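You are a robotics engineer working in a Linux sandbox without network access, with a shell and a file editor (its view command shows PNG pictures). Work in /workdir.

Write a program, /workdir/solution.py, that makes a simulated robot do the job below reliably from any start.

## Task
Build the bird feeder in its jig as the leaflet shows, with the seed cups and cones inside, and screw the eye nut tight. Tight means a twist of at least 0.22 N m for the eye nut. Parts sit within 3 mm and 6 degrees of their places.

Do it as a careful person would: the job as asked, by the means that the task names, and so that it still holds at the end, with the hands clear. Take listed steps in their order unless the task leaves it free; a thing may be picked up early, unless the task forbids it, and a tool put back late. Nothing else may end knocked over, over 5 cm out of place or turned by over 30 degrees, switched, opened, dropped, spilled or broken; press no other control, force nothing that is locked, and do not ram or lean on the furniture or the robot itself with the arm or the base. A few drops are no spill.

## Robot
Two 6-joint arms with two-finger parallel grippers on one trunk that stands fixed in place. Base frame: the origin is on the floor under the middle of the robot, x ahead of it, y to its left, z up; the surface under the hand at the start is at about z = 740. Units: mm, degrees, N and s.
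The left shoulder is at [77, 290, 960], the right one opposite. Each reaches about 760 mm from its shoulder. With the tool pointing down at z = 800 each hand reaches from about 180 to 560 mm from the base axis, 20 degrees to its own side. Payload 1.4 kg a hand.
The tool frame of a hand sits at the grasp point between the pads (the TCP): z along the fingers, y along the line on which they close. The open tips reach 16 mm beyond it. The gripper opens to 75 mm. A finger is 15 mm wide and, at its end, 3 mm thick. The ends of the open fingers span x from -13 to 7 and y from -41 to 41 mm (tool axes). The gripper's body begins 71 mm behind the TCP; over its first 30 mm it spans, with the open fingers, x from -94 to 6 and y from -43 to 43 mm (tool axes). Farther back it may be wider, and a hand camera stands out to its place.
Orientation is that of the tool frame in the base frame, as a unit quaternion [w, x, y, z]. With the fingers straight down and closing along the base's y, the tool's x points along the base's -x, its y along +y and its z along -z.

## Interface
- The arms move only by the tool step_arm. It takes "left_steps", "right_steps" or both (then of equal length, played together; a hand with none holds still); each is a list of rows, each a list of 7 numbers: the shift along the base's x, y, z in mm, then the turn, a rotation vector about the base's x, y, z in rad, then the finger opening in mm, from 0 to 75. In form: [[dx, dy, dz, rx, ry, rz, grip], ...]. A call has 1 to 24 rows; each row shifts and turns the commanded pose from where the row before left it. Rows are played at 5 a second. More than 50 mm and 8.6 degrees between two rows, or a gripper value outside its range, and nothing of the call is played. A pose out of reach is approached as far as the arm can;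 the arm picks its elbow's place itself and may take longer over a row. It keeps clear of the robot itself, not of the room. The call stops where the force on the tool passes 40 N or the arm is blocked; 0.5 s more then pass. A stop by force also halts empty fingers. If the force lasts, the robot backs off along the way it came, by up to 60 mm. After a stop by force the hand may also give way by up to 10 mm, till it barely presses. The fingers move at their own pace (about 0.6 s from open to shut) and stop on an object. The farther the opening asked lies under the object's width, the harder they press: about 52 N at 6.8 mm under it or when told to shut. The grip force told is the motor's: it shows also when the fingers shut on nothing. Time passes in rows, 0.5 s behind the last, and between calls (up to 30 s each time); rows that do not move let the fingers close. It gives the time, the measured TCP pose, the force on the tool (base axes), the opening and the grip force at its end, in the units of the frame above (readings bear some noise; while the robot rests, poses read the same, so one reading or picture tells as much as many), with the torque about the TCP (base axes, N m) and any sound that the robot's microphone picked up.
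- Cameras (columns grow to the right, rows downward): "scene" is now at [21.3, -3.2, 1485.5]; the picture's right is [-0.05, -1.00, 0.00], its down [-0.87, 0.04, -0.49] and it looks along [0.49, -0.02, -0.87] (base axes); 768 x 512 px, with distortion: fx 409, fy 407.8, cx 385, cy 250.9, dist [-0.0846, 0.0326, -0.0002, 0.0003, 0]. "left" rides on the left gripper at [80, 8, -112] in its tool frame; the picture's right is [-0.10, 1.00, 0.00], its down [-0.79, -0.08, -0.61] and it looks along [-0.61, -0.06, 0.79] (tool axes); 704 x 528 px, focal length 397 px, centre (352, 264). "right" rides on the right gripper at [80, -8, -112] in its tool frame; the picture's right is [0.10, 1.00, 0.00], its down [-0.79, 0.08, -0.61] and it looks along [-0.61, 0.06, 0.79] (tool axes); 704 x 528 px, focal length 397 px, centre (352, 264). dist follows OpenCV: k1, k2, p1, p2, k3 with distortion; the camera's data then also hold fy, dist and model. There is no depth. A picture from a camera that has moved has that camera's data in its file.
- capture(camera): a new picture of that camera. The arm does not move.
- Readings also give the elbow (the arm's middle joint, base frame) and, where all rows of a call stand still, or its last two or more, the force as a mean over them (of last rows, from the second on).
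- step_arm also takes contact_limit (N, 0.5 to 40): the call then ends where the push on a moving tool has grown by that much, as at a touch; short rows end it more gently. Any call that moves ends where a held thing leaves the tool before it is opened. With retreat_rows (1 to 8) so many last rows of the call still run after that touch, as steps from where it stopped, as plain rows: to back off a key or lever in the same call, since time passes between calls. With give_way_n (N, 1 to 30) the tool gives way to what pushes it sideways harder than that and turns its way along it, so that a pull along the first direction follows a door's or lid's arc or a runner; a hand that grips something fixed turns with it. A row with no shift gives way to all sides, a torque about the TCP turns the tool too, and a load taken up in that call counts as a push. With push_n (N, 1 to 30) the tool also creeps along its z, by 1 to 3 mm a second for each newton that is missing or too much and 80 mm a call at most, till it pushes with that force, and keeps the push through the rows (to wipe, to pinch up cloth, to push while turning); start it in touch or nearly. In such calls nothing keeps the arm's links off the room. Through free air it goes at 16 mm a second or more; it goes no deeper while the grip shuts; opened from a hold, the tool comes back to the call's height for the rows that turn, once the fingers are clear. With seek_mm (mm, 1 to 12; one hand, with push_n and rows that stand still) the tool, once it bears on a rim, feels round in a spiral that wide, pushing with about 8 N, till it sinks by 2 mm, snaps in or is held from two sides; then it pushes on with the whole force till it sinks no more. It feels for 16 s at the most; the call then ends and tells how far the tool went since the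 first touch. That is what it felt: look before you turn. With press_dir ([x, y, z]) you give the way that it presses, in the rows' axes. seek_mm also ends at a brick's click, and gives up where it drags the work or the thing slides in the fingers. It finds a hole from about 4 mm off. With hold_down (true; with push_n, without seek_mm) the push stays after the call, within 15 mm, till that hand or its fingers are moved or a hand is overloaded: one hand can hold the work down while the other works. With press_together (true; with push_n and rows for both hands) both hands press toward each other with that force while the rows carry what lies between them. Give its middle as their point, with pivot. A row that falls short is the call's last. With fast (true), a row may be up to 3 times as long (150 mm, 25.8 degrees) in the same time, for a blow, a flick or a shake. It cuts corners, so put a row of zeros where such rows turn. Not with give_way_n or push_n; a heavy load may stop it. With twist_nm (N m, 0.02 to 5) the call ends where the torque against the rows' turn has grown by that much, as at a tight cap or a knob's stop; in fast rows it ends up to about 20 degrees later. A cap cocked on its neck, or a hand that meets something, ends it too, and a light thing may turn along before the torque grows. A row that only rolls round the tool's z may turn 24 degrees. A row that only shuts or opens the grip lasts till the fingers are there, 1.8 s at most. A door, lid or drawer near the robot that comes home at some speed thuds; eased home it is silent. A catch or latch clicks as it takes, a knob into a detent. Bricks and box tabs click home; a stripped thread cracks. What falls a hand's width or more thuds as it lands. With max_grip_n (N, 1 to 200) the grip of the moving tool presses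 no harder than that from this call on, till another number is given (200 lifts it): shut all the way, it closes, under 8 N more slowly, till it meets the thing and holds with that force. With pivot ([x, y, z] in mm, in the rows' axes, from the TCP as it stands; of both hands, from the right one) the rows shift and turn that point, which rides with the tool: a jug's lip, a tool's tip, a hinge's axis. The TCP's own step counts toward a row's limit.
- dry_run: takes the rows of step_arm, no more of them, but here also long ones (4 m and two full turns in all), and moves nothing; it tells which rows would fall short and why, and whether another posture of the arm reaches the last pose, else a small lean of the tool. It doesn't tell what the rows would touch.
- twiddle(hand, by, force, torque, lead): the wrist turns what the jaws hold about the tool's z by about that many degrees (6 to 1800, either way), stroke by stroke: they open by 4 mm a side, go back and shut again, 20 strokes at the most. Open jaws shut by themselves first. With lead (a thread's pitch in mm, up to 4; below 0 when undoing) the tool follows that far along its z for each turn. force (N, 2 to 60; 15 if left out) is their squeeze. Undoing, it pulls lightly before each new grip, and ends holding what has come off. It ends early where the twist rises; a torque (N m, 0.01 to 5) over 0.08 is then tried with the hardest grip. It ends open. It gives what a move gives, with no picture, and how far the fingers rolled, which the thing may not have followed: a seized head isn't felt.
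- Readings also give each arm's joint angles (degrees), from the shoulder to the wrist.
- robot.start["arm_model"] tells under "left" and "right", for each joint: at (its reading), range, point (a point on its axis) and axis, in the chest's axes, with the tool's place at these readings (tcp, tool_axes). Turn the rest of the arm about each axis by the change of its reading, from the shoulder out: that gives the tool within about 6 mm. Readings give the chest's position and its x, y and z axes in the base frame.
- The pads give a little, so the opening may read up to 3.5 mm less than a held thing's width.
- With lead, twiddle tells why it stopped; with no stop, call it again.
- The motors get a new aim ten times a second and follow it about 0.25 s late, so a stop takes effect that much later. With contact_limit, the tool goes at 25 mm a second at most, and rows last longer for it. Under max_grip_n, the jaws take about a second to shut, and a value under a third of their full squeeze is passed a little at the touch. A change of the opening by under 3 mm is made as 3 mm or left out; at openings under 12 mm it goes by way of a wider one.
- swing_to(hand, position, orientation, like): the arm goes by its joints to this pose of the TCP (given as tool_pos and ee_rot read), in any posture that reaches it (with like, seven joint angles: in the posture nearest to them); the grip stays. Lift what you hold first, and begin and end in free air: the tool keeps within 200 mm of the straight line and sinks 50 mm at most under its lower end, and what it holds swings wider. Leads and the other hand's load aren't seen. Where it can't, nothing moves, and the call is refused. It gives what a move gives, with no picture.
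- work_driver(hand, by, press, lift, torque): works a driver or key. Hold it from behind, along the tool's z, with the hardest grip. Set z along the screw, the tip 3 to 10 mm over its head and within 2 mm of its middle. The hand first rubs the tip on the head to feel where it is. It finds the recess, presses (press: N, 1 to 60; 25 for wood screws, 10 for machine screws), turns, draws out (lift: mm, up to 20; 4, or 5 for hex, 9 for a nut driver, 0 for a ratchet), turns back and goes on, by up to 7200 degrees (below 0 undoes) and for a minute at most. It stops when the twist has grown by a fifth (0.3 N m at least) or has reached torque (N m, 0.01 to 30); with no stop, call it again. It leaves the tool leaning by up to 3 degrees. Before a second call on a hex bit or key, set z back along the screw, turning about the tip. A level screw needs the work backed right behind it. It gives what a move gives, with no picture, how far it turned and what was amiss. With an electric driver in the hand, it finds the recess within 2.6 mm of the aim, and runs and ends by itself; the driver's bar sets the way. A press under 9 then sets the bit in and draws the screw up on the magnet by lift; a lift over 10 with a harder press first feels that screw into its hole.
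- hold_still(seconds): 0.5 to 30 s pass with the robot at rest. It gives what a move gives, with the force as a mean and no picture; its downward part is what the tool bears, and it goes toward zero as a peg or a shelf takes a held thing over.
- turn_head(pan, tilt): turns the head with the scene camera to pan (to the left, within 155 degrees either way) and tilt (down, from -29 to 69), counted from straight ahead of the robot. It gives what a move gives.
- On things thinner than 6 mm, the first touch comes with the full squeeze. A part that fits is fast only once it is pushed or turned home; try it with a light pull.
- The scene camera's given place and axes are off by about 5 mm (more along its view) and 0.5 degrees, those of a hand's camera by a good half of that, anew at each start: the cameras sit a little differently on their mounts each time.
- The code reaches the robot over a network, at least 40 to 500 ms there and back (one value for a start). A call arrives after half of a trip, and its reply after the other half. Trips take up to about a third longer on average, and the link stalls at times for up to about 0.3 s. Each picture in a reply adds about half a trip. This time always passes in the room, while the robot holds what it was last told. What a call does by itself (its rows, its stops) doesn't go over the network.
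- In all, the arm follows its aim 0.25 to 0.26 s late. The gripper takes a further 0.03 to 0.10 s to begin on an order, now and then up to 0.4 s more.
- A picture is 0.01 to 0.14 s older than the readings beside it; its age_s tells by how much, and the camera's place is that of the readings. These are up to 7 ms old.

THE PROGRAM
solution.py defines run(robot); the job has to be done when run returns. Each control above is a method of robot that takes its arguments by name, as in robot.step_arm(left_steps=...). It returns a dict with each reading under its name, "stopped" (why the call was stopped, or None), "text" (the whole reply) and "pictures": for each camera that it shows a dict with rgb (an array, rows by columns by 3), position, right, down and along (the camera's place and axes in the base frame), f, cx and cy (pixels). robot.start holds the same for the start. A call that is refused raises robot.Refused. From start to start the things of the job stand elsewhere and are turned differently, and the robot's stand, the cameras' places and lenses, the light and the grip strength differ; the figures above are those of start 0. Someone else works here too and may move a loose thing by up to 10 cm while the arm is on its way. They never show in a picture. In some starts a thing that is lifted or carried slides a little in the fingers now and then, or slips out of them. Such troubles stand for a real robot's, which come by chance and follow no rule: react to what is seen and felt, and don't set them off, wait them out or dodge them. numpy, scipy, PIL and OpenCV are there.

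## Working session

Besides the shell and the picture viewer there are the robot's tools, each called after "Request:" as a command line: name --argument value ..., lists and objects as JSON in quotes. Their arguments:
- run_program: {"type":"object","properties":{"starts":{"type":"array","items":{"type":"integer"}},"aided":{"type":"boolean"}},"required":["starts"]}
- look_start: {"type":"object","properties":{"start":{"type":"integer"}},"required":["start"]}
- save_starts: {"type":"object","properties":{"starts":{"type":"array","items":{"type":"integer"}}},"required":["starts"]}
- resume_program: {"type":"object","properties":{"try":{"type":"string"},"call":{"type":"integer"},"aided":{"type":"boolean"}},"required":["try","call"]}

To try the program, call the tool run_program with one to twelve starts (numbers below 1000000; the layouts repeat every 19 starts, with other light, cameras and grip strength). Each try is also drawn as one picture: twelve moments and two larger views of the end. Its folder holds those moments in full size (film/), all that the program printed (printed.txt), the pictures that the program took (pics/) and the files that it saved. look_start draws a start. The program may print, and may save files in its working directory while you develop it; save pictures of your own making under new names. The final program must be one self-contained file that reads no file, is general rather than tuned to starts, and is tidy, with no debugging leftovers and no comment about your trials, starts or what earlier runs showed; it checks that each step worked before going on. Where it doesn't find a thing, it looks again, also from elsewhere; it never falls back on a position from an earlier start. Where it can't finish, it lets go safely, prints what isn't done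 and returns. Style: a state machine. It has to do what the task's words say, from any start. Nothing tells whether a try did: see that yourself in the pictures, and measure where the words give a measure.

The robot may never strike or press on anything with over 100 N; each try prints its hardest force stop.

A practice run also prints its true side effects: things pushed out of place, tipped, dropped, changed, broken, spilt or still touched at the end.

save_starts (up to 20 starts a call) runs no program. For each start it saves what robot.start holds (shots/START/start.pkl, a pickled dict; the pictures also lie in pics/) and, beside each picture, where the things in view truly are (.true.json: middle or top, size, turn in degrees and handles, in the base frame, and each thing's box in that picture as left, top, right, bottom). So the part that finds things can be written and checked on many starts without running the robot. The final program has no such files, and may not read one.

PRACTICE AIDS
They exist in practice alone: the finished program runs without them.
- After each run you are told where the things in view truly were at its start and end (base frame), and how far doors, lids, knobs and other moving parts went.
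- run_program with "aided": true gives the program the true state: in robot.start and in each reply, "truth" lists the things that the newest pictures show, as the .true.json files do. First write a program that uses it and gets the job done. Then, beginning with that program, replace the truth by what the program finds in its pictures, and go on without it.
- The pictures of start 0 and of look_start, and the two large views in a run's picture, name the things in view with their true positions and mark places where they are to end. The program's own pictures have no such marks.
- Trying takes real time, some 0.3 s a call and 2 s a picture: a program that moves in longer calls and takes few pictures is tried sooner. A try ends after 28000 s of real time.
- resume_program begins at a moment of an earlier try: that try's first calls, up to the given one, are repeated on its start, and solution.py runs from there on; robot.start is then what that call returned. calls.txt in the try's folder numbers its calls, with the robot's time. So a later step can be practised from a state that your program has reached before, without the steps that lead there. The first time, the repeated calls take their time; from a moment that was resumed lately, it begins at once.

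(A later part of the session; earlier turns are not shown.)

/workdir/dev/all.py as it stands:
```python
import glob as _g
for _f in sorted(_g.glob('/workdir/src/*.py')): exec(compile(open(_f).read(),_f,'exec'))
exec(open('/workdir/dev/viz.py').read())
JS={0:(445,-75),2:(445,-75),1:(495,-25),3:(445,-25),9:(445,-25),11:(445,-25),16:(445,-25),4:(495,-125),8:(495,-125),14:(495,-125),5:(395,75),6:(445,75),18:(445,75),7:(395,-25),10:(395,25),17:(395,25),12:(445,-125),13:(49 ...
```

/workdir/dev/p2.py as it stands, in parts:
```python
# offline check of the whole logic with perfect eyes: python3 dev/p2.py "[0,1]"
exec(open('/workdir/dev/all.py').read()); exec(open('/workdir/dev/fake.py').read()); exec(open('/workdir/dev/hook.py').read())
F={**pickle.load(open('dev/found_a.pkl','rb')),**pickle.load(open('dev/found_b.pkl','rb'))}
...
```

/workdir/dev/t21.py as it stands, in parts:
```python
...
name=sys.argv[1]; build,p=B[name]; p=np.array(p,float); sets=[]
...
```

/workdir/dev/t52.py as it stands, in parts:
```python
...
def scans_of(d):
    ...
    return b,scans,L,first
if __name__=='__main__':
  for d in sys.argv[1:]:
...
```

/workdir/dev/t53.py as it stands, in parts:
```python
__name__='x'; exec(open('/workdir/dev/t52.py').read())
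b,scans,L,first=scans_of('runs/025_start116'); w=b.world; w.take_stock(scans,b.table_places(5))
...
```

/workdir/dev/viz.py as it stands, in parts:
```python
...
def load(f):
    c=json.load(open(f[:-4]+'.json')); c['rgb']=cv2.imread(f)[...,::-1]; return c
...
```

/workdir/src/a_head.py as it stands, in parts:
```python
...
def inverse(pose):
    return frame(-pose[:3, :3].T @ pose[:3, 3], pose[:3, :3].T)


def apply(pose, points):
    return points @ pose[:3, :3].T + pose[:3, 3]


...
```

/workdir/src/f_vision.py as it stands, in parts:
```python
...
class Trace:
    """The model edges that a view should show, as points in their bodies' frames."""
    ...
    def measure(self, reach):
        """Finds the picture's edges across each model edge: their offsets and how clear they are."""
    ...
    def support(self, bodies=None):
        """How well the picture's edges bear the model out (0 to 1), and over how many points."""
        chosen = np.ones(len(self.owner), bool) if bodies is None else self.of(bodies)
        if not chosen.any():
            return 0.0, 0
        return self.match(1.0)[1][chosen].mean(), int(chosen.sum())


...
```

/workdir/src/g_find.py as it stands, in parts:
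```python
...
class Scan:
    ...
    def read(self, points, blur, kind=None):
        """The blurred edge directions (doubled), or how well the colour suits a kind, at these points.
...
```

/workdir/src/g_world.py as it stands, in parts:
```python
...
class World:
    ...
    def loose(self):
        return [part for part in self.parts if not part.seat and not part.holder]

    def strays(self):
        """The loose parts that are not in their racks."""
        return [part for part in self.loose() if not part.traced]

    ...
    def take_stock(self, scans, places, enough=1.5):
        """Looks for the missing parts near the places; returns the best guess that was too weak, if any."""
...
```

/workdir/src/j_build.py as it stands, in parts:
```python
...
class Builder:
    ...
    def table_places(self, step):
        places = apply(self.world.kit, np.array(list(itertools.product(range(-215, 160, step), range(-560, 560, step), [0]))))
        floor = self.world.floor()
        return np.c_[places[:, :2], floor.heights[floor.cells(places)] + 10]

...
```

```bash
cd /workdir && cat src/h_plan.py
```

```text
# ---------------------------------------------------------------- planning

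FREE, WIDE, CELL, OVER_STRAYS = 14.0, 26.0, 16.0, TABLE_HEIGHT + 72
HAND_HULL = Convex(gripper(0).corners).corners


class Room:
    """All that a hand must keep clear of: small things as points, large ones as solids."""

    def __init__(self, bodies, solids=(), extra=()):
        self.solids = [(solid.shape, inverse(solid.pose)) for solid in solids]
        self.points = np.vstack([apply(body.pose, body.shape.skin) for body in bodies] + list(extra))
        index = (self.points / CELL).round().astype(int)
        _, first, self.cell_of = np.unique(index @ (1, 1 << 10, 1 << 20), return_index=True, return_inverse=True)
        self.cells = index[first] * CELL
        self.tree = cKDTree(self.points, 40, balanced_tree=False, compact_nodes=False)
        self.besides = np.zeros((0, 3))

    def and_part(self, shape, pose):
        """The same room with one more part in it, which counts for the hand alone."""
        room = copy.copy(self)
        room.besides = apply(pose, shape.skin)
        return room

    def ground(self, points):
        """The height of the mat if it lies under all the points, else that of the table."""
        low = points * (1, 1, 0) + (TABLE_HEIGHT + 1) * Z
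        on_mat = any(solid is MAT and solid.distance(apply(back, low)).max() < 0 for solid, back in self.solids)
        return TABLE_HEIGHT + on_mat * (MAT_TOP - TABLE_TOP)

    def clear_of(self, shape, pose, most=FREE):
        """How far the shape at this pose is from everything, up to the most that matters."""
        back, reach = inverse(pose), most + 0.87 * CELL
        near = np.linalg.norm(self.cells - apply(pose, shape.centre), axis=1) < shape.radius + reach
        near[near] = shape.distance(apply(back, self.cells[near])) < reach
        points = np.vstack([self.points[near[self.cell_of]], self.besides]) if near.any() else self.besides
        own = apply(pose, shape.wire)
        return min([shape.distance(apply(back, points)).min(initial=most)]
                   + [solid.distance(apply(place, own)).min() for solid, place in self.solids])

    def around(self, arm, q, opening, load=None, most=FREE):
        """The room left round an arm in this posture; load is (shape, pose in the tool)."""
        pose, centres = arm.pose_at(q), arm.balls_at(q)
        distances = np.min([self.tree.query(centres, distance_upper_bound=45 + most)[0]]
                           + [solid.distance(apply(place, centres)) for solid, place in self.solids], axis=0)
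        nearest = min((distances - BALL_RADII)[2:].min(), self.clear_of(gripper(round(opening)), pose, most))
        return nearest if load is None else min(nearest, self.clear_of(load[0], pose @ load[1], most))

    def clearance(self, arm, pose, opening, load=None):
        """The room left round an arm with its tool at this pose, which must be within its reach."""
        q = arm.joints(pose)
        return self.around(arm, q, opening, load) if slack(q) >= -1.5 else -np.inf

    def way_out(self, arm, pose, directions, opening, load, need):
        """The end of the first straight way from the pose into free room, if need be with the tool leaning more and more."""
        start = self.clearance(arm, pose, opening, load)
        level = unit(np.cross(pose[:3, 3] - arm_base(arm.hand), Z))
        for lean, direction in itertools.product((0, 0.003), directions) if start >= need else ():
            for distance in (6, 13, 21, 30, 40, 52, 66, 82, 100, 120):
                end = nudged(pose, np.r_[unit(direction), lean * level] * distance)
                clear = self.clearance(arm, end, opening, load)
                if clear < max(need, min(start - 1, 3)):
                    break
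                if clear >= FREE and distance > 20:
                    return end
        return None


def arm_skin(arm, pose, opening):
    """Points that stand a little out from the arm with its tool at this pose; those of its links come first."""
    balls = arm.balls_at(arm.joints(pose))[:, None] + SPHERE * (BALL_RADII[:, None, None] + 15)
    hand = apply(pose, gripper(round(opening)).skin)
    return [balls.reshape(-1, 3), hand, (hand[::12, None] + 15 * SPHERE[:12]).reshape(-1, 3)]


def passable(room, arm, start, end, opening, load, margin):
    """Whether the arm keeps the margin on the straight line between two postures; near a tight end, less will do."""
    count = int((abs(end - start) @ (9, 9, 7, 5, 4, 2.5)) / (margin + 10)) + 2
    ends = [room.around(arm, q, opening, load, margin + 2) - 2 for q in (start, end)]
    need = np.minimum(np.minimum(ends[0] + 3 * np.arange(count), ends[1] + 3 * np.arange(count)[::-1]), margin)
    postures, order = np.linspace(start, end, count), np.argsort((np.arange(count) * 0.618 + 0.5) % 1)
    return all(room.around(arm, postures[k], opening, load, margin) >= need[k] for k in order)


def route(room, arm, goal, opening, load=None):
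    """Postures that lead the arm from where it is to the goal posture without touching anything, or None."""
    def raised(q, height):
        pose = arm.pose_at(q)
        home = unit((arm_base(arm.hand) - pose[:3, 3]) * (1, 1, 0))
        return [arm.joints(moved(pose, height * (Z + share * home))) for share in (0, 0.8)] + [q - (0, height / 8, 0, 0, 0, 0)]

    nodes, verdicts = [arm.q, goal], {}
    for margin, heights, strays in ((WIDE, (), 0), (WIDE, (40, 90, 160), 6), (10, (), 0), (10, (25, 220), 30), (6, (60,), 40)):
        fresh = [q for end in nodes[:2] for height in heights for q in raised(end, height)]
        fresh += [arm.q + RNG.random(6) * (goal - arm.q) + RNG.normal((0, -18, -10, 0, 0, 0), (10, 12, 15, 15, 12, 25))
                  for _ in range(strays)]
        nodes += [q for q in fresh if slack(q) > 0 and room.around(arm, q, opening, load, WIDE) >= max(margin, FREE)]
        verdicts = {pair: good for pair, good in verdicts.items() if good}
        table = np.array(nodes)
        lengths = np.linalg.norm((table[:, None] - table) * (1, 1, 1, 0.6, 0.6, 0.5), axis=2) + 6
        for _ in range(30 if margin == WIDE else 120):
            before, path = dijkstra(lengths, indices=1, return_predecessors=True)[1], [0]
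            if before[0] < 0:
                break
            while path[-1] != 1:
                path.append(before[path[-1]])
            for a, b in itertools.pairwise(path):
                if (a, b) not in verdicts:
                    verdicts[a, b] = passable(room, arm, nodes[a], nodes[b], opening, load, margin)
                if not verdicts[a, b]:
                    lengths[a, b] = lengths[b, a] = np.inf
                    break
            else:
                return [nodes[k] for k in path[1:]]
    return None


def viewpoints(arm, target, distances=(230, 280), rises=(15, 30, 45, 60, 80)):
    """Tool poses within reach from which the hand's camera sees the target above the fingers."""
    aim = frame(arm.mount[:3, 3], rotation(np.radians(-19) * Y))
    poses = np.array([shift(*target) @ turn(Z, azimuth) for azimuth in range(0, 360, 20)])[:, None] @ np.array(
        [turn(Y, 90 + rise) @ turn(Z, roll) @ shift(z=-distance) @ inverse(aim)
         for rise in rises for roll in range(-135, 181, 45) for distance in distances])
    return poses[slack(arm.joints(poses)) > 4]


def stretch(room):
    """The cost of a posture that has so many degrees left to the nearest joint limit."""
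    return np.where(room >= -1, 2 * np.exp(-room.clip(-2) / 8) + 3 * np.exp(-room.clip(-2) / 2), np.inf)


def cramp(room):
    """The cost of a hold that leaves the hand so many mm of room."""
    return 6 * np.exp(-np.maximum(room, -1) / 2.5)


# ---------------------------------------------------------------- ways to hold a part

@dataclass(eq=False)
class Hold:
    """A way to hold a part at one place, with the ends of the straight ways to it for the empty and the loaded hand."""
    arm: Arm
    grasp: np.ndarray
    width: float
    part: np.ndarray
    opening: float
    empty_out: np.ndarray = None
    loaded_out: np.ndarray = None
    corner: np.ndarray = None
    stop: float = 0.0
    cost: float = 0.0

    @property
    def pose(self):
        return self.part @ self.grasp

    def outside(self, pose, loaded):
        """The end of the way out when the tool truly holds at this pose."""
        return nudged(pose, twist_between(self.pose, self.loaded_out if loaded else self.empty_out))

    def nearness(self, shape, body):
        """How near the hand, or the part of this shape in it, comes to the body on the ways to this hold."""
        points, hand = apply(body.pose, body.shape.skin), (gripper(round(self.opening)), np.eye(4))
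        load = (shape, inverse(self.grasp))
        return min(solid.distance(apply(inverse(nudged(a, twist_between(a, b) * share) @ place), points)).min()
                   for a, b, solids in ((self.pose, self.empty_out, [hand]), (self.pose, self.corner, [hand, load]),
                                        (self.corner, self.loaded_out, [hand, load]))
                   for share in np.linspace(0, 1, 5) for solid, place in solids)


class Spot:
    """A place where a part is taken or put, in one of some poses. It leaves against the way, and is free after the travel.

    The holds are worked out only as they are asked for. A grasp that is the only one may graze what is near.
    """

    def __init__(self, room, kind, grasps, poses, way=-Z, travel=0.0, gaps=(9, 6, 4), stops=(0,), costs=0.0):
        self.room, self.kind, self.grasps, self.way, self.travel, self.gaps = room, kind, grasps, np.array(way), travel, gaps
        self.poses = np.array([moved(pose, -self.way * stop) @ twin for stop in stops for pose in poses for twin in kind.twins])
        self.stops = np.repeat(stops, len(poses) * len(kind.twins))
        self.costs = (np.repeat(np.tile(np.ones(len(poses)) * costs, len(stops)), len(kind.twins))
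                      + (self.stops > 0) + 0.2 * self.stops + 10 * (self.stops / max(travel, 9)).clip(0, 1) ** 4)
        self.need = 0.5 if len(grasps[0]) > 1 else -0.7
        self.bounds, self.holds = {}, {}

    def bound(self, arm):
        """For each grasp and pose that is still in doubt, the least that its hold can cost."""
        if arm not in self.bounds:
            tools = self.poses[None] @ self.grasps[0][:, None]
            lean = np.degrees(np.arccos(-tools[..., 2, 2].clip(-1, 1)))
            ground = self.room.ground(apply(self.poses[0], self.kind.shape.corners))
            above = (tools[..., 2, :3] @ HAND_HULL.T).min(-1) + tools[..., 2, 3] - ground
            inside = arm.joints(tools)
            tools[..., :3, 3] += np.outer(np.minimum(self.stops - self.travel, 0) - 6, self.way)
            outside = arm.joints(tools)
            cost = (stretch(np.minimum(slack(inside), slack(outside))) + 3 * np.exp((35 - outside[..., 2].clip(0)) / 15)
                    + (lean / 45) ** 2 + cramp(above) / 2 + self.costs + arm.handicap)
            self.bounds[arm] = np.where((above > self.need) & (lean < 110), cost, np.inf)
        return self.bounds[arm]

    def lowest(self, arm):
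        """For each grasp, the least that it can cost here."""
        costs = self.bound(arm).min(1)
        for (owner, index), hold in self.holds.items():
            if owner is arm:
                costs[index] = min(costs[index], hold.cost)
        return costs

    def least(self, arm, index):
        """The least cost for this grasp, and its hold if that is settled."""
        bound, hold = self.bound(arm)[index].min(), self.holds.get((arm, index))
        return (hold.cost, hold) if hold and hold.cost <= bound + 0.5 + 0.2 * hold.cost else (bound, None)

    def check(self, arm, index):
        """Works out the cheapest hold of this grasp that is still in doubt."""
        bounds = self.bound(arm)[index]
        choice = bounds.argmin()
        hold = self.try_hold(arm, self.grasps[0][index], self.grasps[1][index], choice)
        if hold:
            hold.cost += bounds[choice]
            self.holds[arm, index] = min(hold, self.holds.get((arm, index), hold), key=lambda each: each.cost)
        bounds[choice] = np.inf

    def ranked(self, arm, limit=20.0):
        """The arm's holds here with their whole costs, the cheapest first."""
        own = self.grasps[2]
        queue = sorted((cost, index) for index, cost in enumerate(own + self.lowest(arm)) if cost < limit)
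        while queue:
            _, index = heapq.heappop(queue)
            cost, hold = self.least(arm, index)
            if hold:
                yield own[index] + cost, hold
            elif cost < limit:
                self.check(arm, index)
                heapq.heappush(queue, (own[index] + cost, index))

    def cheapest(self, arm):
        return list(itertools.islice(self.ranked(arm), 40))

    def try_hold(self, arm, grasp, width, choice):
        part, room = self.poses[choice], self.room
        pose, travel = part @ grasp, max(self.travel - self.stops[choice], 0) + 4
        if room.clearance(arm, pose, width + 2 * self.gaps[-1]) < self.need:
            return None
        least = min(room.clearance(arm, moved(pose, -self.way * step), width)
                    for step in np.linspace(0, travel, int(travel / 12) + 2))
        if least < self.need:
            return None
        back, home = -pose[:3, 2], unit((arm_base(arm.hand) - pose[:3, 3]) * (1, 1, 0))
        corner = moved(pose, -self.way * travel)
        loaded = room.way_out(arm, corner, (Z - self.way, Z, Z + home, Z + back, back, *(Z + 2 * s * X for s in SIGNS)),
                              width, (self.kind.shape, inverse(grasp)), self.need - 0.3)
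        if loaded is None:
            return None
        beside = room.and_part(self.kind.shape, part)
        for rank, spare in enumerate(self.gaps):
            opening = min(width + 2 * spare, 75)
            empty = beside.way_out(arm, pose, (back, back + Z, Z, -self.way), opening, None, self.need)
            if empty is not None:
                tight = min(least, room.clearance(arm, pose, opening))
                cost = 0.7 * rank + cramp(tight)
                return Hold(arm, grasp, width, part, opening, empty, loaded, corner, self.stops[choice], cost)
        return None


class InHand(Spot):
    """The spot of a part that is held already: it has that one hold."""

    def __init__(self, part, arms):
        grasp, width = inverse(part.in_hand), part.width + 1
        super().__init__(None, part.kind, [grasp[None], np.array([width]), np.zeros(1)], [part.pose])
        self.bounds = {arm: np.full((1, 1), np.inf) for arm in arms}
        self.holds = {(part.holder, 0): Hold(part.holder, grasp, width, part.pose, width)}


@dataclass
class Leg:
    """A part's next stretch of way: its cost with all that follows, the hold at its start and the hold at its end.

    The last hold is the one with which the part will reach its goal; a taker is the other hand's hold in a hand-over.
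    """
    cost: float
    first: Hold
    second: Hold
    last: Hold
    taker: Hold = None


def best_transfer(arms, source, target, limit=30.0):
    """The cheapest leg that takes a part from one spot to another in one hand, or None."""
    own = source.grasps[2]
    queue = sorted((cost, k, index) for k, arm in enumerate(arms)
                   for index, cost in enumerate(own + source.lowest(arm) + target.lowest(arm)) if cost < limit)
    best, patience = None, 0.2
    while queue and queue[0][0] + patience < limit:
        _, k, index = heapq.heappop(queue)
        (first, taken), (second, put) = source.least(arms[k], index), target.least(arms[k], index)
        cost = own[index] + first + second
        if cost < limit and taken and put:
            best, limit = Leg(cost, taken, put, put), cost
        elif cost < limit:
            if not queue or cost <= queue[0][0] + 0.2:
                (source if put else target).check(arms[k], index)
                patience += 0.03 * bool(best)
            heapq.heappush(queue, (cost, k, index))
    return best


def best_relay(arms, source, room, places, target=None):
    """The cheapest leg to one of the places (cost, pose) on the mat, from where the part can go on to the target."""
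    kind, options = source.kind, []
    for spot, arm in itertools.product(filter(None, (source, target)), arms):
        spot.cheapest(arm)
    for cost, pose in places:
        inward = Spot(room, kind, source.grasps, [pose], stops=(0, 3, 7, 14, 24, 36) if isinstance(source, InHand) else (0,), costs=cost)
        legs = [(source, inward)] + ([(Spot(room, kind, target.grasps, [pose]), target)] if target else [])
        options.append((sum(min((a.grasps[2] + a.lowest(arm) + b.lowest(arm)).min() for arm in arms) for a, b in legs), legs))
    for bound, legs in sorted(options, key=lambda option: option[0])[:14]:
        first = bound < 50 and best_transfer(arms, *legs[0])
        onward = first and target and best_transfer(arms, *legs[1])
        if onward:
            return Leg(first.cost + onward.cost, first.first, first.second, onward.last)
        if first and not target:
            return first
    return None


MEETINGS = np.array([frame(place, axes) for place in itertools.product((270, 330, 390), (-150, -50, 50, 150), (900, 970, 1040))
                     for axes in Rotation.random(500, random_state=2).as_matrix()])


def hands_apart(a, b):
    """Whether two open hands keep clear of each other in these holds on one part, and as either backs out."""
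    between, skin = inverse(a.grasp) @ b.grasp, gripper(round(b.opening)).skin
    return all(gripper(round(a.opening)).distance(apply(shift(z=first) @ between @ shift(z=-second), skin[::stride])).min()
               > 7 + (first + second) / 5
               for first, second, stride in ((0, 0, 9), (0, 0, 1), (25, 0, 2), (55, 0, 2), (0, 25, 2), (0, 55, 2)))


def meet(room, kind, giver, taker):
    """Finds a place in the air where both arms can hold the part so, and completes the holds; returns its cost."""
    pair = (giver, taker)
    costs = sum(stretch(slack(hold.arm.joints(MEETINGS @ hold.grasp)) - 8) for hold in pair) + (MEETINGS[:, 2, 3] - 900) / 300
    for k in np.argsort(costs)[:30] if costs.min() < np.inf else ():
        for hold in pair:
            hold.part = MEETINGS[k]
            hold.loaded_out, hold.empty_out = hold.pose, hold.pose @ shift(z=-60)
        links = [Room([], (), arm_skin(hold.arm, hold.pose, hold.opening)[:1]) for hold in pair[::-1]]
        if all(min(room.clearance(hold.arm, pose, hold.opening, (kind.shape, inverse(hold.grasp))),
                   other.clearance(hold.arm, pose, hold.opening)) >= FREE
               for hold, other in zip(pair, links) for pose in (hold.pose, hold.empty_out)):
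            return costs[k]
    return np.inf


def best_handover(arms, source, room, target):
    """The cheapest leg on which one hand passes the part in the air to the other, which can bring it to the target."""
    kind, best = source.kind, None
    for giving, taking in (arms, arms[::-1]):
        firsts = source.cheapest(giving)
        lasts = target.cheapest(taking) if firsts else []
        pairs = sorted(((a + b, first, last, twin) for a, first in firsts for b, last in lasts for twin in kind.twins[::len(kind.twins) // 8 or 1]),
                       key=lambda pair: pair[0])
        tries = 0
        for cost, first, last, twin in pairs:
            if best and cost > best.cost - 1 or tries > 12:
                break
            giver = Hold(giving, first.grasp, first.width, None, first.width + 14)
            taker = Hold(taking, twin @ last.grasp, last.width, None, last.width + 18)
            if hands_apart(giver, taker):
                cost, tries = cost + meet(room, kind, giver, taker), tries + 1
                if cost < (best.cost if best else np.inf):
                    best = Leg(cost, first, giver, last, taker)
    return best
```

```bash
cd /workdir && cat > dev/t54.py <<'E'
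import json,glob,numpy as np
exec(open('/workdir/dev/fake.py').read().split('class')[0])
for n in range(19):
    things={}
    for f in glob.glob('/workdir/shots/%d/pics/*.true.json'%n):
        d=json.load(open(f))
        d=d if isinstance(d,list) else d.get('things',d)
        for t in d: things[t['name']]=t
    if n==0: print(list(things)); print(things[[k for k in things if 'cup' in k][0]])
    out=[]
    for k,t in things.items():
        if any(s in k for s in ('cup','cone','beam','board','bead','spacer','nut')):
            p=np.array(t.get('middle') or t.get('top'))-np.array([*JS[n],778])
            out.append('%s(%d,%d,%d)'%(k.replace('seed ','').replace('ridge ','')[:5],*p))
    print(n,' '.join(out))
E
python3 dev/t54.py
```

```text
['feeder gable', 'side rail', 'ridge beam', 'roof slat', 'ridge board', 'perch', 'seed cup', 'seeded cone']
{'name': 'seed cup', 'centre': [285.0, 396.0, 760.0], 'size': [30.0, 30.0, 40.0], 'yaw': -136.0, 'tilt': 0, 'foot_top_z': [740.0, 779.0]}Traceback (most recent call last):
  File "/workdir/dev/t54.py", line 13, in <module>
    p=np.array(t.get('middle') or t.get('top'))-np.array([*JS[n],778])
                                                           ^^
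NameError: name 'JS' is not defined
```

```bash
cd /workdir && cat > dev/t54.py <<'E'
import json,glob,numpy as np
exec(open('/workdir/dev/fake.py').read().split('\n')[0])
for n in range(19):
    things=[]
    for f in glob.glob('/workdir/shots/%d/pics/*.true.json'%n):
        d=json.load(open(f))
        d=d if isinstance(d,list) else d.get('things',d)
        for t in d:
            if not any(o['name']==t['name'] and o.get('centre')==t.get('centre') for o in things): things.append(t)
    out=[]
    for t in sorted(things,key=lambda t:t['name']):
        k=t['name']
        if any(s in k for s in ('cup','cone','beam','board','bead','spacer','nut')):
            p=np.array(t.get('centre') or t.get('top'))-np.array([*JS[n],778])
            out.append('%s(%d,%d,%d t%d)'%(k.replace('seed ','').replace('seeded ','').replace('ridge ','')[:5],*p,t.get('tilt',0)))
    print(n,' '.join(out))
E
head -3 dev/fake.py | cut -c1-100; python3 dev/t54.py
```

```text
class Fake:
    class Refused(Exception): pass
    def __init__(s,n):Traceback (most recent call last):
  File "/workdir/dev/t54.py", line 2, in <module>
    exec(open('/workdir/dev/fake.py').read().split('\n')[0])
    ~~~~^^^^^^^^^^^^^^^^^^^^^^^^^^^^^^^^^^^^^^^^^^^^^^^^^^^^
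  File "<string>", line 1
    class Fake:
               ^
IndentationError: expected an indented block after class definition on line 1
```

```bash
cd /workdir && grep -l "^JS=" dev/*.py; sed -i "2s/.*/exec([l for l in open('\/workdir\/dev\/viz.py').read().split('\\\\n')+open('\/workdir\/dev\/all.py').read().split('\\\\n') if l.startswith('JS=')][0])/" dev/t54.py; python3 dev/t54.py
```

```text
dev/all.py
0 beam(40,-358,-8 t0) board(-9,466,-22 t15) cup(-160,471,-18 t0) cone(-167,-374,-3 t0)
1 beam(40,-358,-8 t0) board(-19,452,-26 t4) cup(-123,3,-10 t0) cone(-154,77,-3 t0)
2 beam(40,-358,-8 t0) board(39,438,-21 t6) cup(-89,451,-23 t90) cone(-182,83,-3 t0)
3 beam(20,-400,-18 t0) board(73,453,-25 t3) cup(-1,483,-18 t0) cone(-91,-134,-3 t0)
4 beam(40,-358,-8 t0) board(100,403,-20 t18) cup(-174,484,-18 t0) cone(-175,-103,-3 t0)
5 beam(40,-358,-8 t0) board(120,439,-30 t0) cup(-74,485,-18 t0) cone(-157,51,-3 t0)
6 beam(40,-358,-8 t0) board(10,455,-22 t14) cup(144,456,-18 t0) cone(-106,-190,-3 t0)
7 beam(20,-405,-18 t0) board(-63,474,-30 t0) cup(-206,373,-18 t0) cone(-188,-391,-3 t0)
8 beam(80,-386,-18 t0) board(-57,394,-17 t3) cup(-12,495,-18 t0) cone(-117,78,-3 t0)
9 beam(12,-406,-23 t90) board(24,446,-22 t18) cup(-132,101,-10 t0) cone(-102,-467,-11 t0)
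10 beam(40,-358,-8 t0) board(40,382,-14 t0) cup(-29,497,-18 t0) cone(-133,-220,-3 t0)
11 beam(40,-358,-8 t0) board(-106,445,-27 t15) cup(46,480,-18 t0) cone(-71,-214,-3 t0)
12 beam(40,-358,-8 t0) board(-40,458,-25 t3) cup(-141,471,-18 t0) cone(-213,42,-11 t0)
13 beam(59,-381,-12 t5) board(40,382,-14 t0) cup(-130,476,-18 t0) cone(-147,-133,-3 t0)
14 beam(79,-409,-18 t0) board(-188,368,-27 t15) cup(-71,460,-18 t0) cone(-141,14,-3 t0)
15 beam(40,-358,-8 t0) board(40,382,-14 t0) cup(-126,439,-23 t90) cone(110,82,-3 t0)
16 beam(40,-358,-8 t0) board(40,382,-14 t0) cup(-11,457,-18 t0) cone(-114,-135,-3 t0)
17 beam(40,-358,-8 t0) board(101,450,-26 t5) cup(-76,483,-18 t0) cone(-137,-51,-3 t0)
18 beam(40,-358,-8 t0) board(33,452,-27 t15) cup(-168,479,-18 t0) cone(-148,-66,-3 t0)
```

```bash
cd /workdir && cat > dev/t55.py <<'E'
exec(open('/workdir/dev/t52.py').read().split("if __name__")[0])
for d in sys.argv[1:]:
    try: b,scans,L,first=scans_of(d)
    except Exception as e: print(d,'skip',repr(e)[:60]); continue
    t=time.time(); w=b.world; w.take_stock(scans,b.table_places(5)); out=[]
    for p in w.strays():
        v=np.array([Trace(s.view,s.bodies+w.loose(),[p],2).measure(3).support() for s in scans])
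        out.append('%s%s %.1f s%.2f'%(p.kind.name[-4:],tuple(int(x) for x in (inverse(w.kit)@np.r_[apply(p.pose,p.shape.centre),1])[:3]),p.score,v[:,0]@v[:,1]/v[:,1].sum()))
    n=int(d.split('start')[1])
    print(n,n%19,len(scans),'; '.join(out).replace(', ',','),[k.name for k in w.missing],'%.0fs'%(time.time()-t),flush=True)
E
export OMP_NUM_THREADS=1; (python3 dev/t55.py runs/019_* runs/020_* runs/021_* runs/022_start7* > /tmp/a.txt 2>&1 &) ; python3 dev/t55.py runs/022_start8* runs/022_start9* runs/023_* runs/025_start108 runs/025_start116 > /tmp/b.txt 2>&1; sleep 20; cat /tmp/a.txt /tmp/b.txt
```

```text
runs/019_start38 skip error("OpenCV(4.12.0) /io/opencv/modules/calib3d/src/calibra
runs/019_start50 skip error("OpenCV(4.12.0) /io/opencv/modules/calib3d/src/calibra
runs/019_start56 skip FileNotFoundError(2, 'No such file or directory')
runs/020_start20 skip IndexError('list index out of range')
runs/021_start60 skip error("OpenCV(4.12.0) /io/opencv/modules/calib3d/src/calibra
runs/021_start61 skip error("OpenCV(4.12.0) /io/opencv/modules/calib3d/src/calibra
runs/022_start77 skip error("OpenCV(4.12.0) /io/opencv/modules/calib3d/src/calibra
runs/022_start79 skip error("OpenCV(4.12.0) /io/opencv/modules/calib3d/src/calibra
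runs/022_start81 skip error("OpenCV(4.12.0) /io/opencv/modules/calib3d/src/calibra
runs/022_start86 skip error("OpenCV(4.12.0) /io/opencv/modules/calib3d/src/calibra
runs/022_start88 skip error("OpenCV(4.12.0) /io/opencv/modules/calib3d/src/calibra
runs/022_start94 skip error("OpenCV(4.12.0) /io/opencv/modules/calib3d/src/calibra
runs/023_start102 skip IndexError('list index out of range')
runs/023_start104 skip IndexError('list index out of range')
runs/023_start96 skip IndexError('list index out of range')
runs/023_start98 skip IndexError('list index out of range')
108 13 5 beam(59,-381,-12) 4.7 s0.81;  cup(-20,470,-19) 4.4 s0.75; oard(40,382,-15) 4.3 s0.60; acer(-86,-286,-24) 3.6 s0.79; cone(-146,-131,-4) 2.9 s0.62;  cup(-130,475,-19) 2.4 s0.66; cone(-184,-64,-4) 2.4 s0.57;  nut(-155,-414,-24) 2.2 s0.56 [] 7s
116 2 6 oard(38,437,-20) 5.4 s0.75; beam(40,-358,-7) 5.2 s0.86;  nut(51,-433,-30) 4.0 s0.62; acer(-54,-406,-25) 2.7 s0.83; cone(-159,-103,-4) 2.7 s0.66;  cup(-90,449,-22) 2.7 s0.73; cone(-182,83,-2) 2.5 s0.58;  cup(34,-224,-3) 2.2 s0.35 [] 9s
```

```bash
cd /workdir && grep -n "nut\|shut\|turned\|tighten\|Trouble\|tight" runs/025_start116/printed.txt | tail -130 | cut -c1-150; tail -12 runs/025_start116/printed.txt | cut -c1-300
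```

```text
708:   nut [  0.3   1.1 136.6] 171.2 171.7
709:   shut 6.0 [-0.1 -1.  -0.6] [ 0.  7. -1.]
711:   turned -1.1 6.0 [2.3 0.3 2.4] [18.  4.  0.]
713:   nut [ -0.1   0.5 137.2] 171.4 170.1
714:   shut 6.0 [1.1 1.4 0.8] [-17.  -3. -14.]
715:   tighten -11.9 -10.0 6.0 [-0.1 -2.6 -1. ] [ 5. -4. 41.]
716:   tighten -12.9 -10.8 6.0 [3.5 0.4 2.3] [10. 34. 44.]
717:   tighten -13.9 -11.4 6.0 [ 0.8 -2.1 -1.4] [16. 33. 49.]
718:   tighten -14.6 -12.2 6.0 [-1.2 -2.6 -0.6] [  2. -13.  44.]
719:   tighten -15.6 -12.7 6.0 [-0.8 -2.2  0.5] [-1. 23. 54.]
720:   turned -4.1 6.0 [-0.8 -2.2  0.5] [-1. 23. 54.]
722:   nut [ -0.1   0.5 137.2] 168.4 167.3
723:Trouble: the eye nut binds before it is down.
730:   nut [  0.2   1.1 136.7] 168.4 168.4
731:   shut 6.0 [-0.3 -0.4  0. ] [  0.   6. -10.]
733:   turned -1.1 6.0 [2.3 0.9 3.9] [17. 15. 13.]
735:   nut [ -0.    0.5 137.2] 168.3 167.2
736:   shut 6.0 [1.4 1.  3.3] [-14.   5. -11.]
737:   tighten -14.8 -12.6 6.0 [-0.5 -3.3 -0.3] [ 8. 18. 46.]
738:   tighten -15.7 -13.2 6.0 [-0.2 -2.6  0.9] [ 4. 28. 44.]
739:   tighten -16.6 -14.2 6.2 [ 0.5 -0.3  3.8] [11. 15. 47.]
740:   tighten -17.4 -14.8 6.2 [-0.6 -2.5  0.9] [11. 17. 55.]
741:   turned -3.1 6.2 [-0.6 -2.5  0.9] [11. 17. 55.]
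743:   nut [ -0.3   0.5 137.3] 166.7 165.2
744:Trouble: the eye nut binds before it is down.
751:   nut [  0.1   1.1 136.9] 165.9 166.7
752:   shut 31.4 [ 0.8  0.1 -0.2] [ 1. -1. -2.]
754:   turned -92.7 7.2 [0.6 0.6 3.1] [ 13. -14.  10.]
756:   nut [ -0.1   0.3 137.2] 67.9 73.1
757:   shut 30.2 [-0.1  0.  -0.2] [ -5. -23.  -2.]
758:   tighten 65.1 66.2 30.2 [1.7 0.4 2.7] [-6.  1. 26.]
759:   tighten 63.4 64.5 30.1 [1.1 0.2 1.9] [10.  0. 20.]
760:   tighten 61.5 62.4 29.9 [1.5 0.6 1.3] [-2. -6. 15.]
761:   tighten 59.4 60.3 29.7 [1.3 0.8 1.7] [-4.  0. 10.]
762:   tighten 57.1 57.6 29.3 [2.9 2.  0.8] [-4.  7.  5.]
763:   tighten 54.6 55.0 29.0 [ 3.2  1.9 -0.4] [-6. -2. -5.]
764:   tighten 51.7 50.8 6.5 [ 2.5  2.4 -1.6] [ 7. -4. -8.]
765:   tighten 48.7 49.6 6.5 [ 4.2  2.6 -1.4] [ 2. -8.  7.]
766:   tighten 46.3 47.1 6.5 [ 5.8  3.2 -0.3] [0. 1. 2.]
767:   tighten 43.7 44.7 6.5 [ 2.4  2.1 -2.6] [ 3. -1. 15.]
768:   tighten 41.6 42.9 6.6 [-0.6  0.7 -4.6] [13. -9. 12.]
769:   tighten 39.3 41.2 6.6 [3.8 3.  0.6] [-4.  3. 21.]
770:   tighten 37.5 39.1 6.6 [4.  2.4 0.7] [ 5.  9. 22.]
771:   tighten 35.7 37.1 6.6 [3.6 2.2 1.9] [-5. 10. 21.]
772:   tighten 33.8 35.4 6.6 [ 3.1  1.1 -0.3] [16.  1. 25.]
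773:   tighten 32.1 33.6 6.7 [ 3.8  3.  -0.9] [ 6. -3. 23.]
774:   tighten 30.3 31.7 6.7 [ 2.   0.6 -1.9] [17. -9. 28.]
775:   tighten 28.7 30.4 6.7 [4.2 2.6 0.6] [13.  5. 24.]
776:   tighten 27.0 28.4 6.7 [ 2.5 -1.2 -2.3] [24. -6. 28.]
777:   tighten 25.4 26.8 6.7 [ 3.5  1.4 -0.2] [ 1.  8. 28.]
778:   tighten 23.8 25.2 6.7 [1.2 0.2 1. ] [ 6. 12. 30.]
779:   tighten 22.3 23.6 6.8 [ 0.9 -1.5 -2.1] [28. -4. 28.]
780:   tighten 20.8 22.3 6.8 [-0.2 -1.7 -0.9] [16.  1. 28.]
781:   tighten 19.2 20.6 6.9 [ 2.  -0.1 -0.2] [22. 11. 34.]
782:   tighten 17.8 18.9 6.9 [ 2.3 -2.3  2.5] [21. 13. 34.]
783:   tighten 16.5 17.8 7.0 [ 3.7 -0.4  1.2] [22. 11. 36.]
784:   tighten 15.2 16.5 7.0 [ 1.8 -1.2 -0.8] [35.  4. 40.]
785:   tighten 14.1 15.8 7.0 [ 1.9 -1.1  2.9] [20. 11. 34.]
786:   tighten 12.8 14.2 7.2 [-0.3 -2.7 -1.6] [35. -5. 35.]
787:   tighten 11.5 12.9 7.2 [ 1.2 -1.5  0.7] [24.  8. 37.]
788:   tighten 10.3 11.5 7.3 [-0.2 -2.5 -1.5] [26.  2. 33.]
789:   tighten 8.9 10.6 7.3 [ 3.2 -0.9  3.6] [23. 20. 39.]
790:   tighten 7.8 9.2 7.3 [ 1.4 -2.1  2.7] [24. 20. 40.]
791:   tighten 6.7 8.0 7.3 [4.8 0.1 1.7] [25. 12. 38.]
792:   tighten 5.5 6.8 7.4 [-0.5 -2.8 -1.7] [36. -7. 38.]
793:   tighten 4.3 5.2 7.5 [ 0.5 -2.8  0.1] [38.  0. 40.]
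794:   tighten 3.2 4.4 7.5 [ 0.5 -3.5 -1.6] [ 33. -11.  35.]
795:   tighten 1.9 3.1 7.5 [ 2.9 -1.5  1.9] [36.  6. 46.]
796:   tighten 1.0 2.0 7.6 [ 0.1 -2.9 -1.3] [ 35. -11.  40.]
797:   tighten -0.1 1.2 7.6 [-0.3 -3.4 -1.9] [34. -9. 36.]
798:   tighten -1.3 0.3 7.7 [ 1.5 -1.7 -0.5] [39.  2. 44.]
799:   tighten -2.3 -0.9 7.8 [ 4.  -0.7  3.9] [28. 17. 35.]
800:   tighten -3.6 -2.3 7.9 [ 0.5 -3.7 -1.6] [ 34. -11.  38.]
801:   tighten -4.7 -3.6 7.9 [ 0.4 -3.6 -0.1] [37.  1. 48.]
802:   tighten -5.5 -4.2 7.9 [ 4.8 -1.3  2.2] [35.  6. 40.]
803:   tighten -6.6 -5.0 7.9 [ 0.2 -6.2 -1.1] [ 42. -11.  46.]
804:   tighten -7.5 -6.3 8.0 [ 0.8 -3.4  0. ] [30.  1. 44.]
805:   tighten -8.4 -7.2 8.1 [ 1.1 -3.7  2.6] [32. 17. 47.]
806:   tighten -9.2 -8.0 8.1 [ 0.6 -4.  -0.7] [35. -7. 37.]
807:   tighten -10.5 -9.2 8.1 [-0.1 -3.6 -1.5] [32. -8. 47.]
808:   tighten -11.3 -9.8 8.2 [ 1.6 -4.6  1.5] [32.  9. 46.]
809:   tighten -12.1 -10.8 8.2 [ 1.4 -2.4  2.9] [36.  9. 49.]
810:   tighten -12.9 -11.3 8.2 [ 4.4 -2.5  3.9] [37. 16. 46.]
811:   tighten -13.7 -12.2 8.2 [ 1.3 -5.1  0.6] [31. -6. 46.]
812:   tighten -14.6 -13.1 8.2 [ 0.4 -4.7  0.5] [37. -1. 45.]
813:   tighten -15.5 -14.0 8.2 [ 1.3 -3.9  0.8] [34.  1. 44.]
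814:   tighten -16.4 -14.9 8.2 [ 4.1 -2.1  6.1] [34. 18. 49.]
815:   tighten -17.2 -15.6 8.4 [ 3.7 -2.2  2.9] [38.  9. 48.]
816:   tighten -18.0 -16.6 8.4 [ 1.2 -4.7 -0.7] [ 33. -10.  47.]
817:   tighten -18.8 -17.4 8.4 [ 1.4 -4.2 -0.4] [32. -8. 44.]
818:   tighten -19.7 -18.2 8.4 [ 2.2 -5.2 -0.8] [ 37. -13.  48.]
819:   tighten -20.5 -19.5 8.5 [ 4.1 -2.   3.3] [34. 11. 44.]
820:   tighten -21.4 -20.7 8.5 [ 0.1 -5.4 -0.9] [ 27. -22.  44.]
821:   tighten -22.4 -21.2 8.5 [ 5.4 -1.9  4.4] [33. 12. 53.]
822:   turned -89.0 8.5 [ 5.4 -1.9  4.4] [33. 12. 53.]
824:   nut [  0.1   0.3 137.1] -4.7 -21.2
825:Trouble: the eye nut binds before it is down.
832:   nut [ -0.1   0.7 137. ] -4.3 -4.7
833:   shut 6.0 [1.1 1.  0.1] [3. 5. 4.]
835:   turned -1.1 6.0 [2.6 1.8 3.3] [ 3. 11. -6.]
837:   nut [ -0.7   0.4 137.5] -4.6 -5.5
838:   shut 6.0 [-1.4 -0.7 -0.3] [-10.  -1. -19.]
839:   tighten -8.1 -5.9 6.0 [-0.8 -2.7 -0.2] [13.  2. 44.]
840:   tighten -9.0 -6.6 6.0 [-1.3 -2.8  0.3] [16. 20. 45.]
841:   tighten -9.9 -7.6 6.0 [ 2.4 -0.4  2.5] [28. 34. 54.]
842:   turned -3.0 6.0 [ 2.4 -0.4  2.5] [28. 34. 54.]
844:   nut [ -0.4   0.6 137.4] -6.5 -7.6
845:Trouble: the eye nut binds before it is down.
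852:   nut [  0.2   1.2 136.8] -7.1 -6.5
853:   shut 6.0 [1.2 0.8 0.1] [ 3.  5. -4.]
855:   turned -0.9 6.2 [2.1 0.2 2.5] [14.  9.  4.]
857:   nut [ -0.6   0.5 137.6] -6.2 -8.0
858:   shut 6.0 [1.2 2.4 3. ] [-19.  -2. -14.]
859:   tighten -9.5 -7.7 6.0 [-1.7 -2.1 -0.4] [  4. -16.  38.]
860:   tighten -10.7 -8.3 6.0 [-0.9 -1.6  0.4] [ 5.  6. 40.]
861:   tighten -11.8 -9.1 6.2 [-1.  -3.2  0.3] [12. 17. 51.]
862:   turned -2.9 6.2 [-1.  -3.2  0.3] [12. 17. 51.]
864:   nut [ -0.5   0.6 137.5] -8.0 -9.1
865:Trouble: the eye nut binds before it is down.
872:   nut [  0.1   1.2 136.8] -8.5 -8.0
873:   shut 6.0 [-0.6 -0.2  0.7] [ 2. 10. -6.]
875:   turned -1.8 6.0 [1.1 0.9 2.2] [ -3.   0. -17.]
877:   nut [ -0.5   0.5 137.5] -9.1 -10.3
878:   shut 6.0 [-0.2 -0.1  0.9] [ -6.  -3. -21.]
879:   tighten -12.6 -10.4 6.0 [-1.8 -1.1  0.8] [ 5.  0. 44.]
880:   tighten -13.6 -10.9 6.0 [-2.5 -3.8  0.6] [22. -4. 53.]
881:   turned -1.8 6.0 [-2.5 -3.8  0.6] [22. -4. 53.]
883:   nut [ -0.4   0.6 137.4] -10.0 -10.9
884:Trouble: the eye nut binds before it is down.
885:Not done: tighten the eye nut.
   turned -1.8 6.0 [1.1 0.9 2.2] [ -3.   0. -17.]
      look r#1452 d1.6/0.6 | [-0.5  0.5  0.7 -0.1 -0.1  1.2] s0.76
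   nut [ -0.5   0.5 137.5] -9.1 -10.3
   shut 6.0 [-0.2 -0.1  0.9] [ -6.  -3. -21.]
   tighten -12.6 -10.4 6.0 [-1.8 -1.1  0.8] [ 5.  0. 44.]
   tighten -13.6 -10.9 6.0 [-2.5 -3.8  0.6] [22. -4. 53.]
   turned -1.8 6.0 [-2.5 -3.8  0.6] [22. -4. 53.]
      look r#1460 d1.1/0.1 | [-0.4  0.6 -0.1 -0.1 -0.3  0.9] s0.83
   nut [ -0.4   0.6 137.4] -10.0 -10.9
Trouble: the eye nut binds before it is down.
Not done: tighten the eye nut.
wall 6684 {'step_arm': 5103, 'capture': 551} cpu 360 MB 577
```

```bash
cd /workdir && cat src/e_drive.py; cat dev/p6.py
```

```text
# ---------------------------------------------------------------- driving the arms

DEAD_BAND = np.array([0.14, 0.27, 0.32, 0.58, 0.52, 0.52])
STIFFNESS = np.array([6, 7.5, 7, 0.25, 0.2, 0.17])
QUIVER = DEAD_BAND * np.array([[1, 1, -1, 1, 1, 1], [-1, 1, -1, 1, -1, -1], [-1, -1, 1, -1, -1, -1], [1, -1, 1, -1, 1, 1]])


class Trouble(Exception):
    """A move could not be made, or did not end as it should."""


def nominal_mount(hand):
    """The hand's camera in the tool frame."""
    place = np.array([80.0, -8.0 * SIDE[hand], -112.0])
    along = unit(np.array([0, 0, -9.0]) - place)
    right = unit(np.cross(along, Z))
    return frame(place, np.array([right, np.cross(along, right), along]).T)


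def sag(q):
    """Degrees by which the links give under their own weight, unseen by the motors."""
    upper, fore, wrist = np.moveaxis(np.radians(np.cumsum(q[..., 1:4], -1) - (0, FOREARM_BEND, 0)), -1, 0)
    roll = np.radians(q[..., 4] - 90)
    outer = (0.95 + 0.5 * np.cos(roll)) * np.sin(wrist)
    inner = outer + 4.3 * np.sin(fore)
    torques = [0 * roll, inner + 6.5 * np.sin(upper), inner, outer, 0.5 * np.cos(wrist) * np.sin(roll), 0 * roll]
    return np.stack(torques, -1) * (0, 0.05, 0.07, 0.25, 0.67, 0)


class Arm:
    """One arm: its readings, and a Kalman filter for how far it truly stands from them.

    The filter holds the joints' offsets, their drift with posture and their play, and twists of the base and of the tool.
    """

    DRIFT = np.array([0.06, 0.06, 0.08, 0.13, 0.13, 0.13])
    PLAY = np.array([0.08, 0.06, 0.06, 0.07, 0.07, 0.06])
    BACKLASH = np.array([0.11, 0.06, 0.03, 0.03, 0.06, 0.04])
    WORK = shift(450, 0, 780)

    def __init__(self, hand, reply):
        self.hand, self.mount = hand, nominal_mount(hand)
        self.state = np.zeros(30)
        self.state[22] = np.radians(-0.8)
        self.cov = np.diag(np.r_[1, 1, 1.2, 2.2, 2.5, 2.2, self.DRIFT, self.PLAY, 9, 9, 4, np.radians([0.35, 0.6, 0.35]),
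                                 1, 1, 1, np.radians([0.3] * 3)] ** 2)
        self.q = self.aim = joints_for(hand, read_pose(reply, hand))
        self.told_mount = inverse(read_pose(reply, hand)) @ picture_pose(reply["pictures"][hand])
        self.grip, self.heading, self.aim_doubt, self.handicap = 75.0, np.zeros(6), 4.0, 0.0
        self.read(reply)

    def read(self, reply):
        self.width = reply[self.hand + "_grip_width"]
        self.force, self.moment = np.array(reply[self.hand + "_wrist_force"]), np.array(reply[self.hand + "_moment"])
        self.stands_at(read_pose(reply, self.hand))

    def stands_at(self, reading):
        q = joints_for(self.hand, reading)
        travel = np.linalg.norm(q - self.q)
        self.forget(slice(6, 12), np.exp(-travel / 60), self.DRIFT)
        self.heading = (self.heading + (q - self.q) / 0.2).clip(-1, 1)
        self.aim_doubt = min(self.aim_doubt + (travel / 20) ** 2, 4)
        self.q = q

    def forget(self, group, kept, size):
        self.state[group] *= kept
        self.cov[group] *= kept
        self.cov[:, group] *= kept
        self.cov[group, group] += np.diag((1 - kept ** 2) * size ** 2)

    @property
    def offsets(self):
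        return self.state[:18].reshape(3, 6).sum(0) - self.BACKLASH * self.heading

    @property
    def base(self):
        return nudged(self.WORK, self.state[18:24]) @ inverse(self.WORK)

    def pose_at(self, q):
        return self.base @ tool_pose(self.hand, q + self.offsets + sag(q)) @ nudged(np.eye(4), self.state[24:])

    def balls_at(self, q):
        return apply(self.base, ball_centres(self.hand, q + self.offsets + sag(q)))

    @property
    def pose(self):
        return self.pose_at(self.q)

    def joints(self, poses):
        """The readings at which the tool truly has these poses."""
        q = joints_for(self.hand, inverse(self.base) @ poses @ inverse(nudged(np.eye(4), self.state[24:]))) - self.offsets
        return q - sag(q)

    def strain(self, point, force):
        """How far the joints' aims must lie beyond them for this force (N) to act at the point."""
        rows = lever(point - self.pose[:3, 3]) @ jacobian(self.hand, self.q)
        return force @ rows[:3] * 0.18 / np.pi / STIFFNESS

    def camera(self):
        """The camera's pose, its covariance, and how it depends on the filter's state."""
        tool, joints = self.pose, jacobian(self.hand, self.q + self.offsets)
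        camera = tool @ self.mount
        rows = lever(camera[:3, 3] - tool[:3, 3]) @ np.hstack(
            [joints, joints, joints, lever(tool[:3, 3] - self.WORK[:3, 3]), np.kron(np.eye(2), tool[:3, :3])])
        return camera, rows @ self.cov @ rows.T + spread(0.12, 0.03), rows

    def learn(self, pose, cov):
        """Takes in where a picture has shown the camera to be."""
        camera, before, rows = self.camera()
        gain = self.cov @ rows.T @ np.linalg.inv(before)
        self.state += gain @ twist_between(camera, pose)
        self.cov -= gain @ (before - cov) @ gain.T


class Drive:
    """Sends the arms along paths of joint angles, and makes up for what the joints' friction holds back."""

    def __init__(self, robot):
        self.robot = robot
        self.arms = [Arm(hand, robot.start) for hand in HANDS]

    def other(self, arm):
        return self.arms[1 - self.arms.index(arm)]

    def step(self, arm, twists, **options):
        rows = [[*map(float, twist), float(arm.grip)] for twist in twists]
        reply = self.robot.step_arm(**{arm.hand + "_steps": rows}, **options)
        for each in self.arms:
            each.read(reply)
        return reply

    def play(self, arm, aims, **options):
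        """Gives the joints these aims, one a row."""
        aims = [within_limits(arm.hand, q) for q in aims]
        commands = [tool_pose(arm.hand, q) for q in (arm.aim, *aims)]
        twists = []
        for twist in map(twist_between, commands, commands[1:]):
            count = int(max(np.linalg.norm(twist[:3]) / 49, np.degrees(np.linalg.norm(twist[3:])) / 8.5)) + 1
            twists += [twist / count] * count
        arm.forget(slice(12, 18), 0.0, arm.PLAY)
        for first in range(0, len(twists), 24):
            reply = self.step(arm, twists[first:first + 24], **options)
            if reply["stopped"] or "out of reach" in reply["text"]:
                arm.aim, arm.aim_doubt = arm.q, 4.0
                raise Trouble(reply["stopped"] or "a pose was out of reach")
        arm.aim = aims[-1]

    def follow(self, arm, path, **options):
        """Plays a path of postures through free air, leading each joint by its dead band."""
        postures = np.vstack([arm.q, *path, path[-1]])
        leads = [arm.aim - arm.q]
        for change in np.diff(postures, axis=0):
            leads.append(np.where(abs(change) > 0.02, np.sign(change) * DEAD_BAND, leads[-1].clip(-DEAD_BAND, DEAD_BAND)))
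        self.play(arm, (postures + leads)[1:], **options)

    def sweep(self, arm, postures, pace=38.0):
        """Goes through the postures, on straight lines of the joints, with a gentle start and end."""
        corners = np.vstack([arm.q, *postures])
        fine = np.vstack([np.linspace(a, b, 40)[1:] for a, b in zip(corners, corners[1:])])
        tools = [tool_pose(arm.hand, q) for q in np.vstack([arm.q, fine])]
        spent = np.cumsum([max(mm / pace, degrees / 6.5, 1e-6) for mm, degrees in map(gap, tools, tools[1:])])
        count = int(spent[-1]) + 4
        speed = np.minimum(np.minimum(np.arange(1, count + 1), np.arange(count, 0, -1)) / 3, 1)
        times = np.cumsum(speed) / speed.sum() * spent[-1]
        self.follow(arm, np.array([np.interp(times, np.r_[0, spent], np.r_[first, column])
                                   for first, column in zip(arm.q, fine.T)]).T)

    def line(self, arm, *goals, pace=5.0, **options):
        """Moves the tool through the goals on straight lines, by at most pace mm a row."""
        poses = []
        for start, goal in zip((arm.pose, *goals), goals):
            twist, (mm, degrees) = twist_between(start, goal), gap(start, goal)
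            count = int(max(mm, 2 * degrees) / pace) + 1
            poses += [nudged(start, twist * (k + 1) / count) for k in range(count)]
        self.follow(arm, arm.joints(np.array(poses)), **options)

    def glide(self, arm, goal, rows=2, strain=0.0, **options):
        """Moves the aims to the goal while they quiver less and less, so that friction holds no joint back."""
        end = arm.joints(goal) + strain
        sizes = np.r_[np.linspace(1.5, 1.2, rows + 2), 1.1, 1.0, 0.9, 0.8, 0.7, 0.5, 0, 0]
        shares = np.minimum(np.arange(1, len(sizes) + 1) / rows, 1)[:, None]
        self.play(arm, arm.aim + shares * (end - arm.aim) + sizes[:, None] * np.resize(QUIVER, (len(sizes), 6)), **options)

    def rub(self, arm, goals, strain):
        """Moves the quivering aims through the goals, one a row."""
        self.play(arm, arm.joints(np.array(goals)) + strain + 1.3 * np.resize(QUIVER, (len(goals), 6)))

    def settle(self, arm, goal, rows=2):
        """Glides to a goal in free air; where the joints then stand tells something of where their aims truly are."""
        self.glide(arm, goal, rows)
        gain = arm.aim_doubt / (arm.aim_doubt + 1)
        arm.aim, arm.aim_doubt = arm.aim + gain * (arm.q - arm.aim), gain + 0.02

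    def relax(self, arm):
        self.play(arm, [arm.q] * 2)

    def set_grip(self, arm, opening, **options):
        arm.grip = float(np.clip(opening, 0, 75))
        self.step(arm, np.zeros((1, 6)), **options)
# offline from a snapshot
__name__='x'; exec(open('/workdir/dev/p2.py').read())
def from_snap(d,n):
    L=pickle.load(open(d+'/log.pkl','rb')); r=Fake(1); b=Builder(r); restore(b.world,L['snaps'][n])
    for a in b.drive.arms: r.T[a.hand]=tool_pose(a.hand,a.aim); r.w[a.hand]=a.width; a.q=a.aim
    b.part=next((p for p in b.world.parts if p.holder),None); b.seat=(b.open_seats()+[None])[0]
    if b.part: r.min_width[b.part.holder.hand]=b.part.holder.width
    return b
def why(spot,arm,index,n=6):
    b=spot.bound(arm)[index]; grasp,width=spot.grasps[0][index],spot.grasps[1][index]; room=spot.room
    for c in np.argsort(b)[:n]:
        if b[c]==np.inf: break
        part=spot.poses[c]; pose=part@grasp; q=arm.joints(pose); travel=max(spot.travel-spot.stops[c],0)+4
        centres=arm.balls_at(q); d=np.min([room.tree.query(centres)[0]]+[s.distance(apply(p,centres)) for s,p in room.solids],axis=0)-BALL_RADII
        print('  bound %.1f stop %s z'%(b[c],spot.stops[c]),pose[:3,2],'q',q.round(),'clear %.1f'%room.clearance(arm,pose,width+2*spot.gaps[-1]),'balls %.1f'%d[2:].min(),d[2:].argmin()+2,'travel',[round(float(room.clearance(arm,moved(pose,-spot.way*s),width)),1) for s in np.linspace(0,travel,3)],bool(spot.try_hold(arm,grasp,width,c)))
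```

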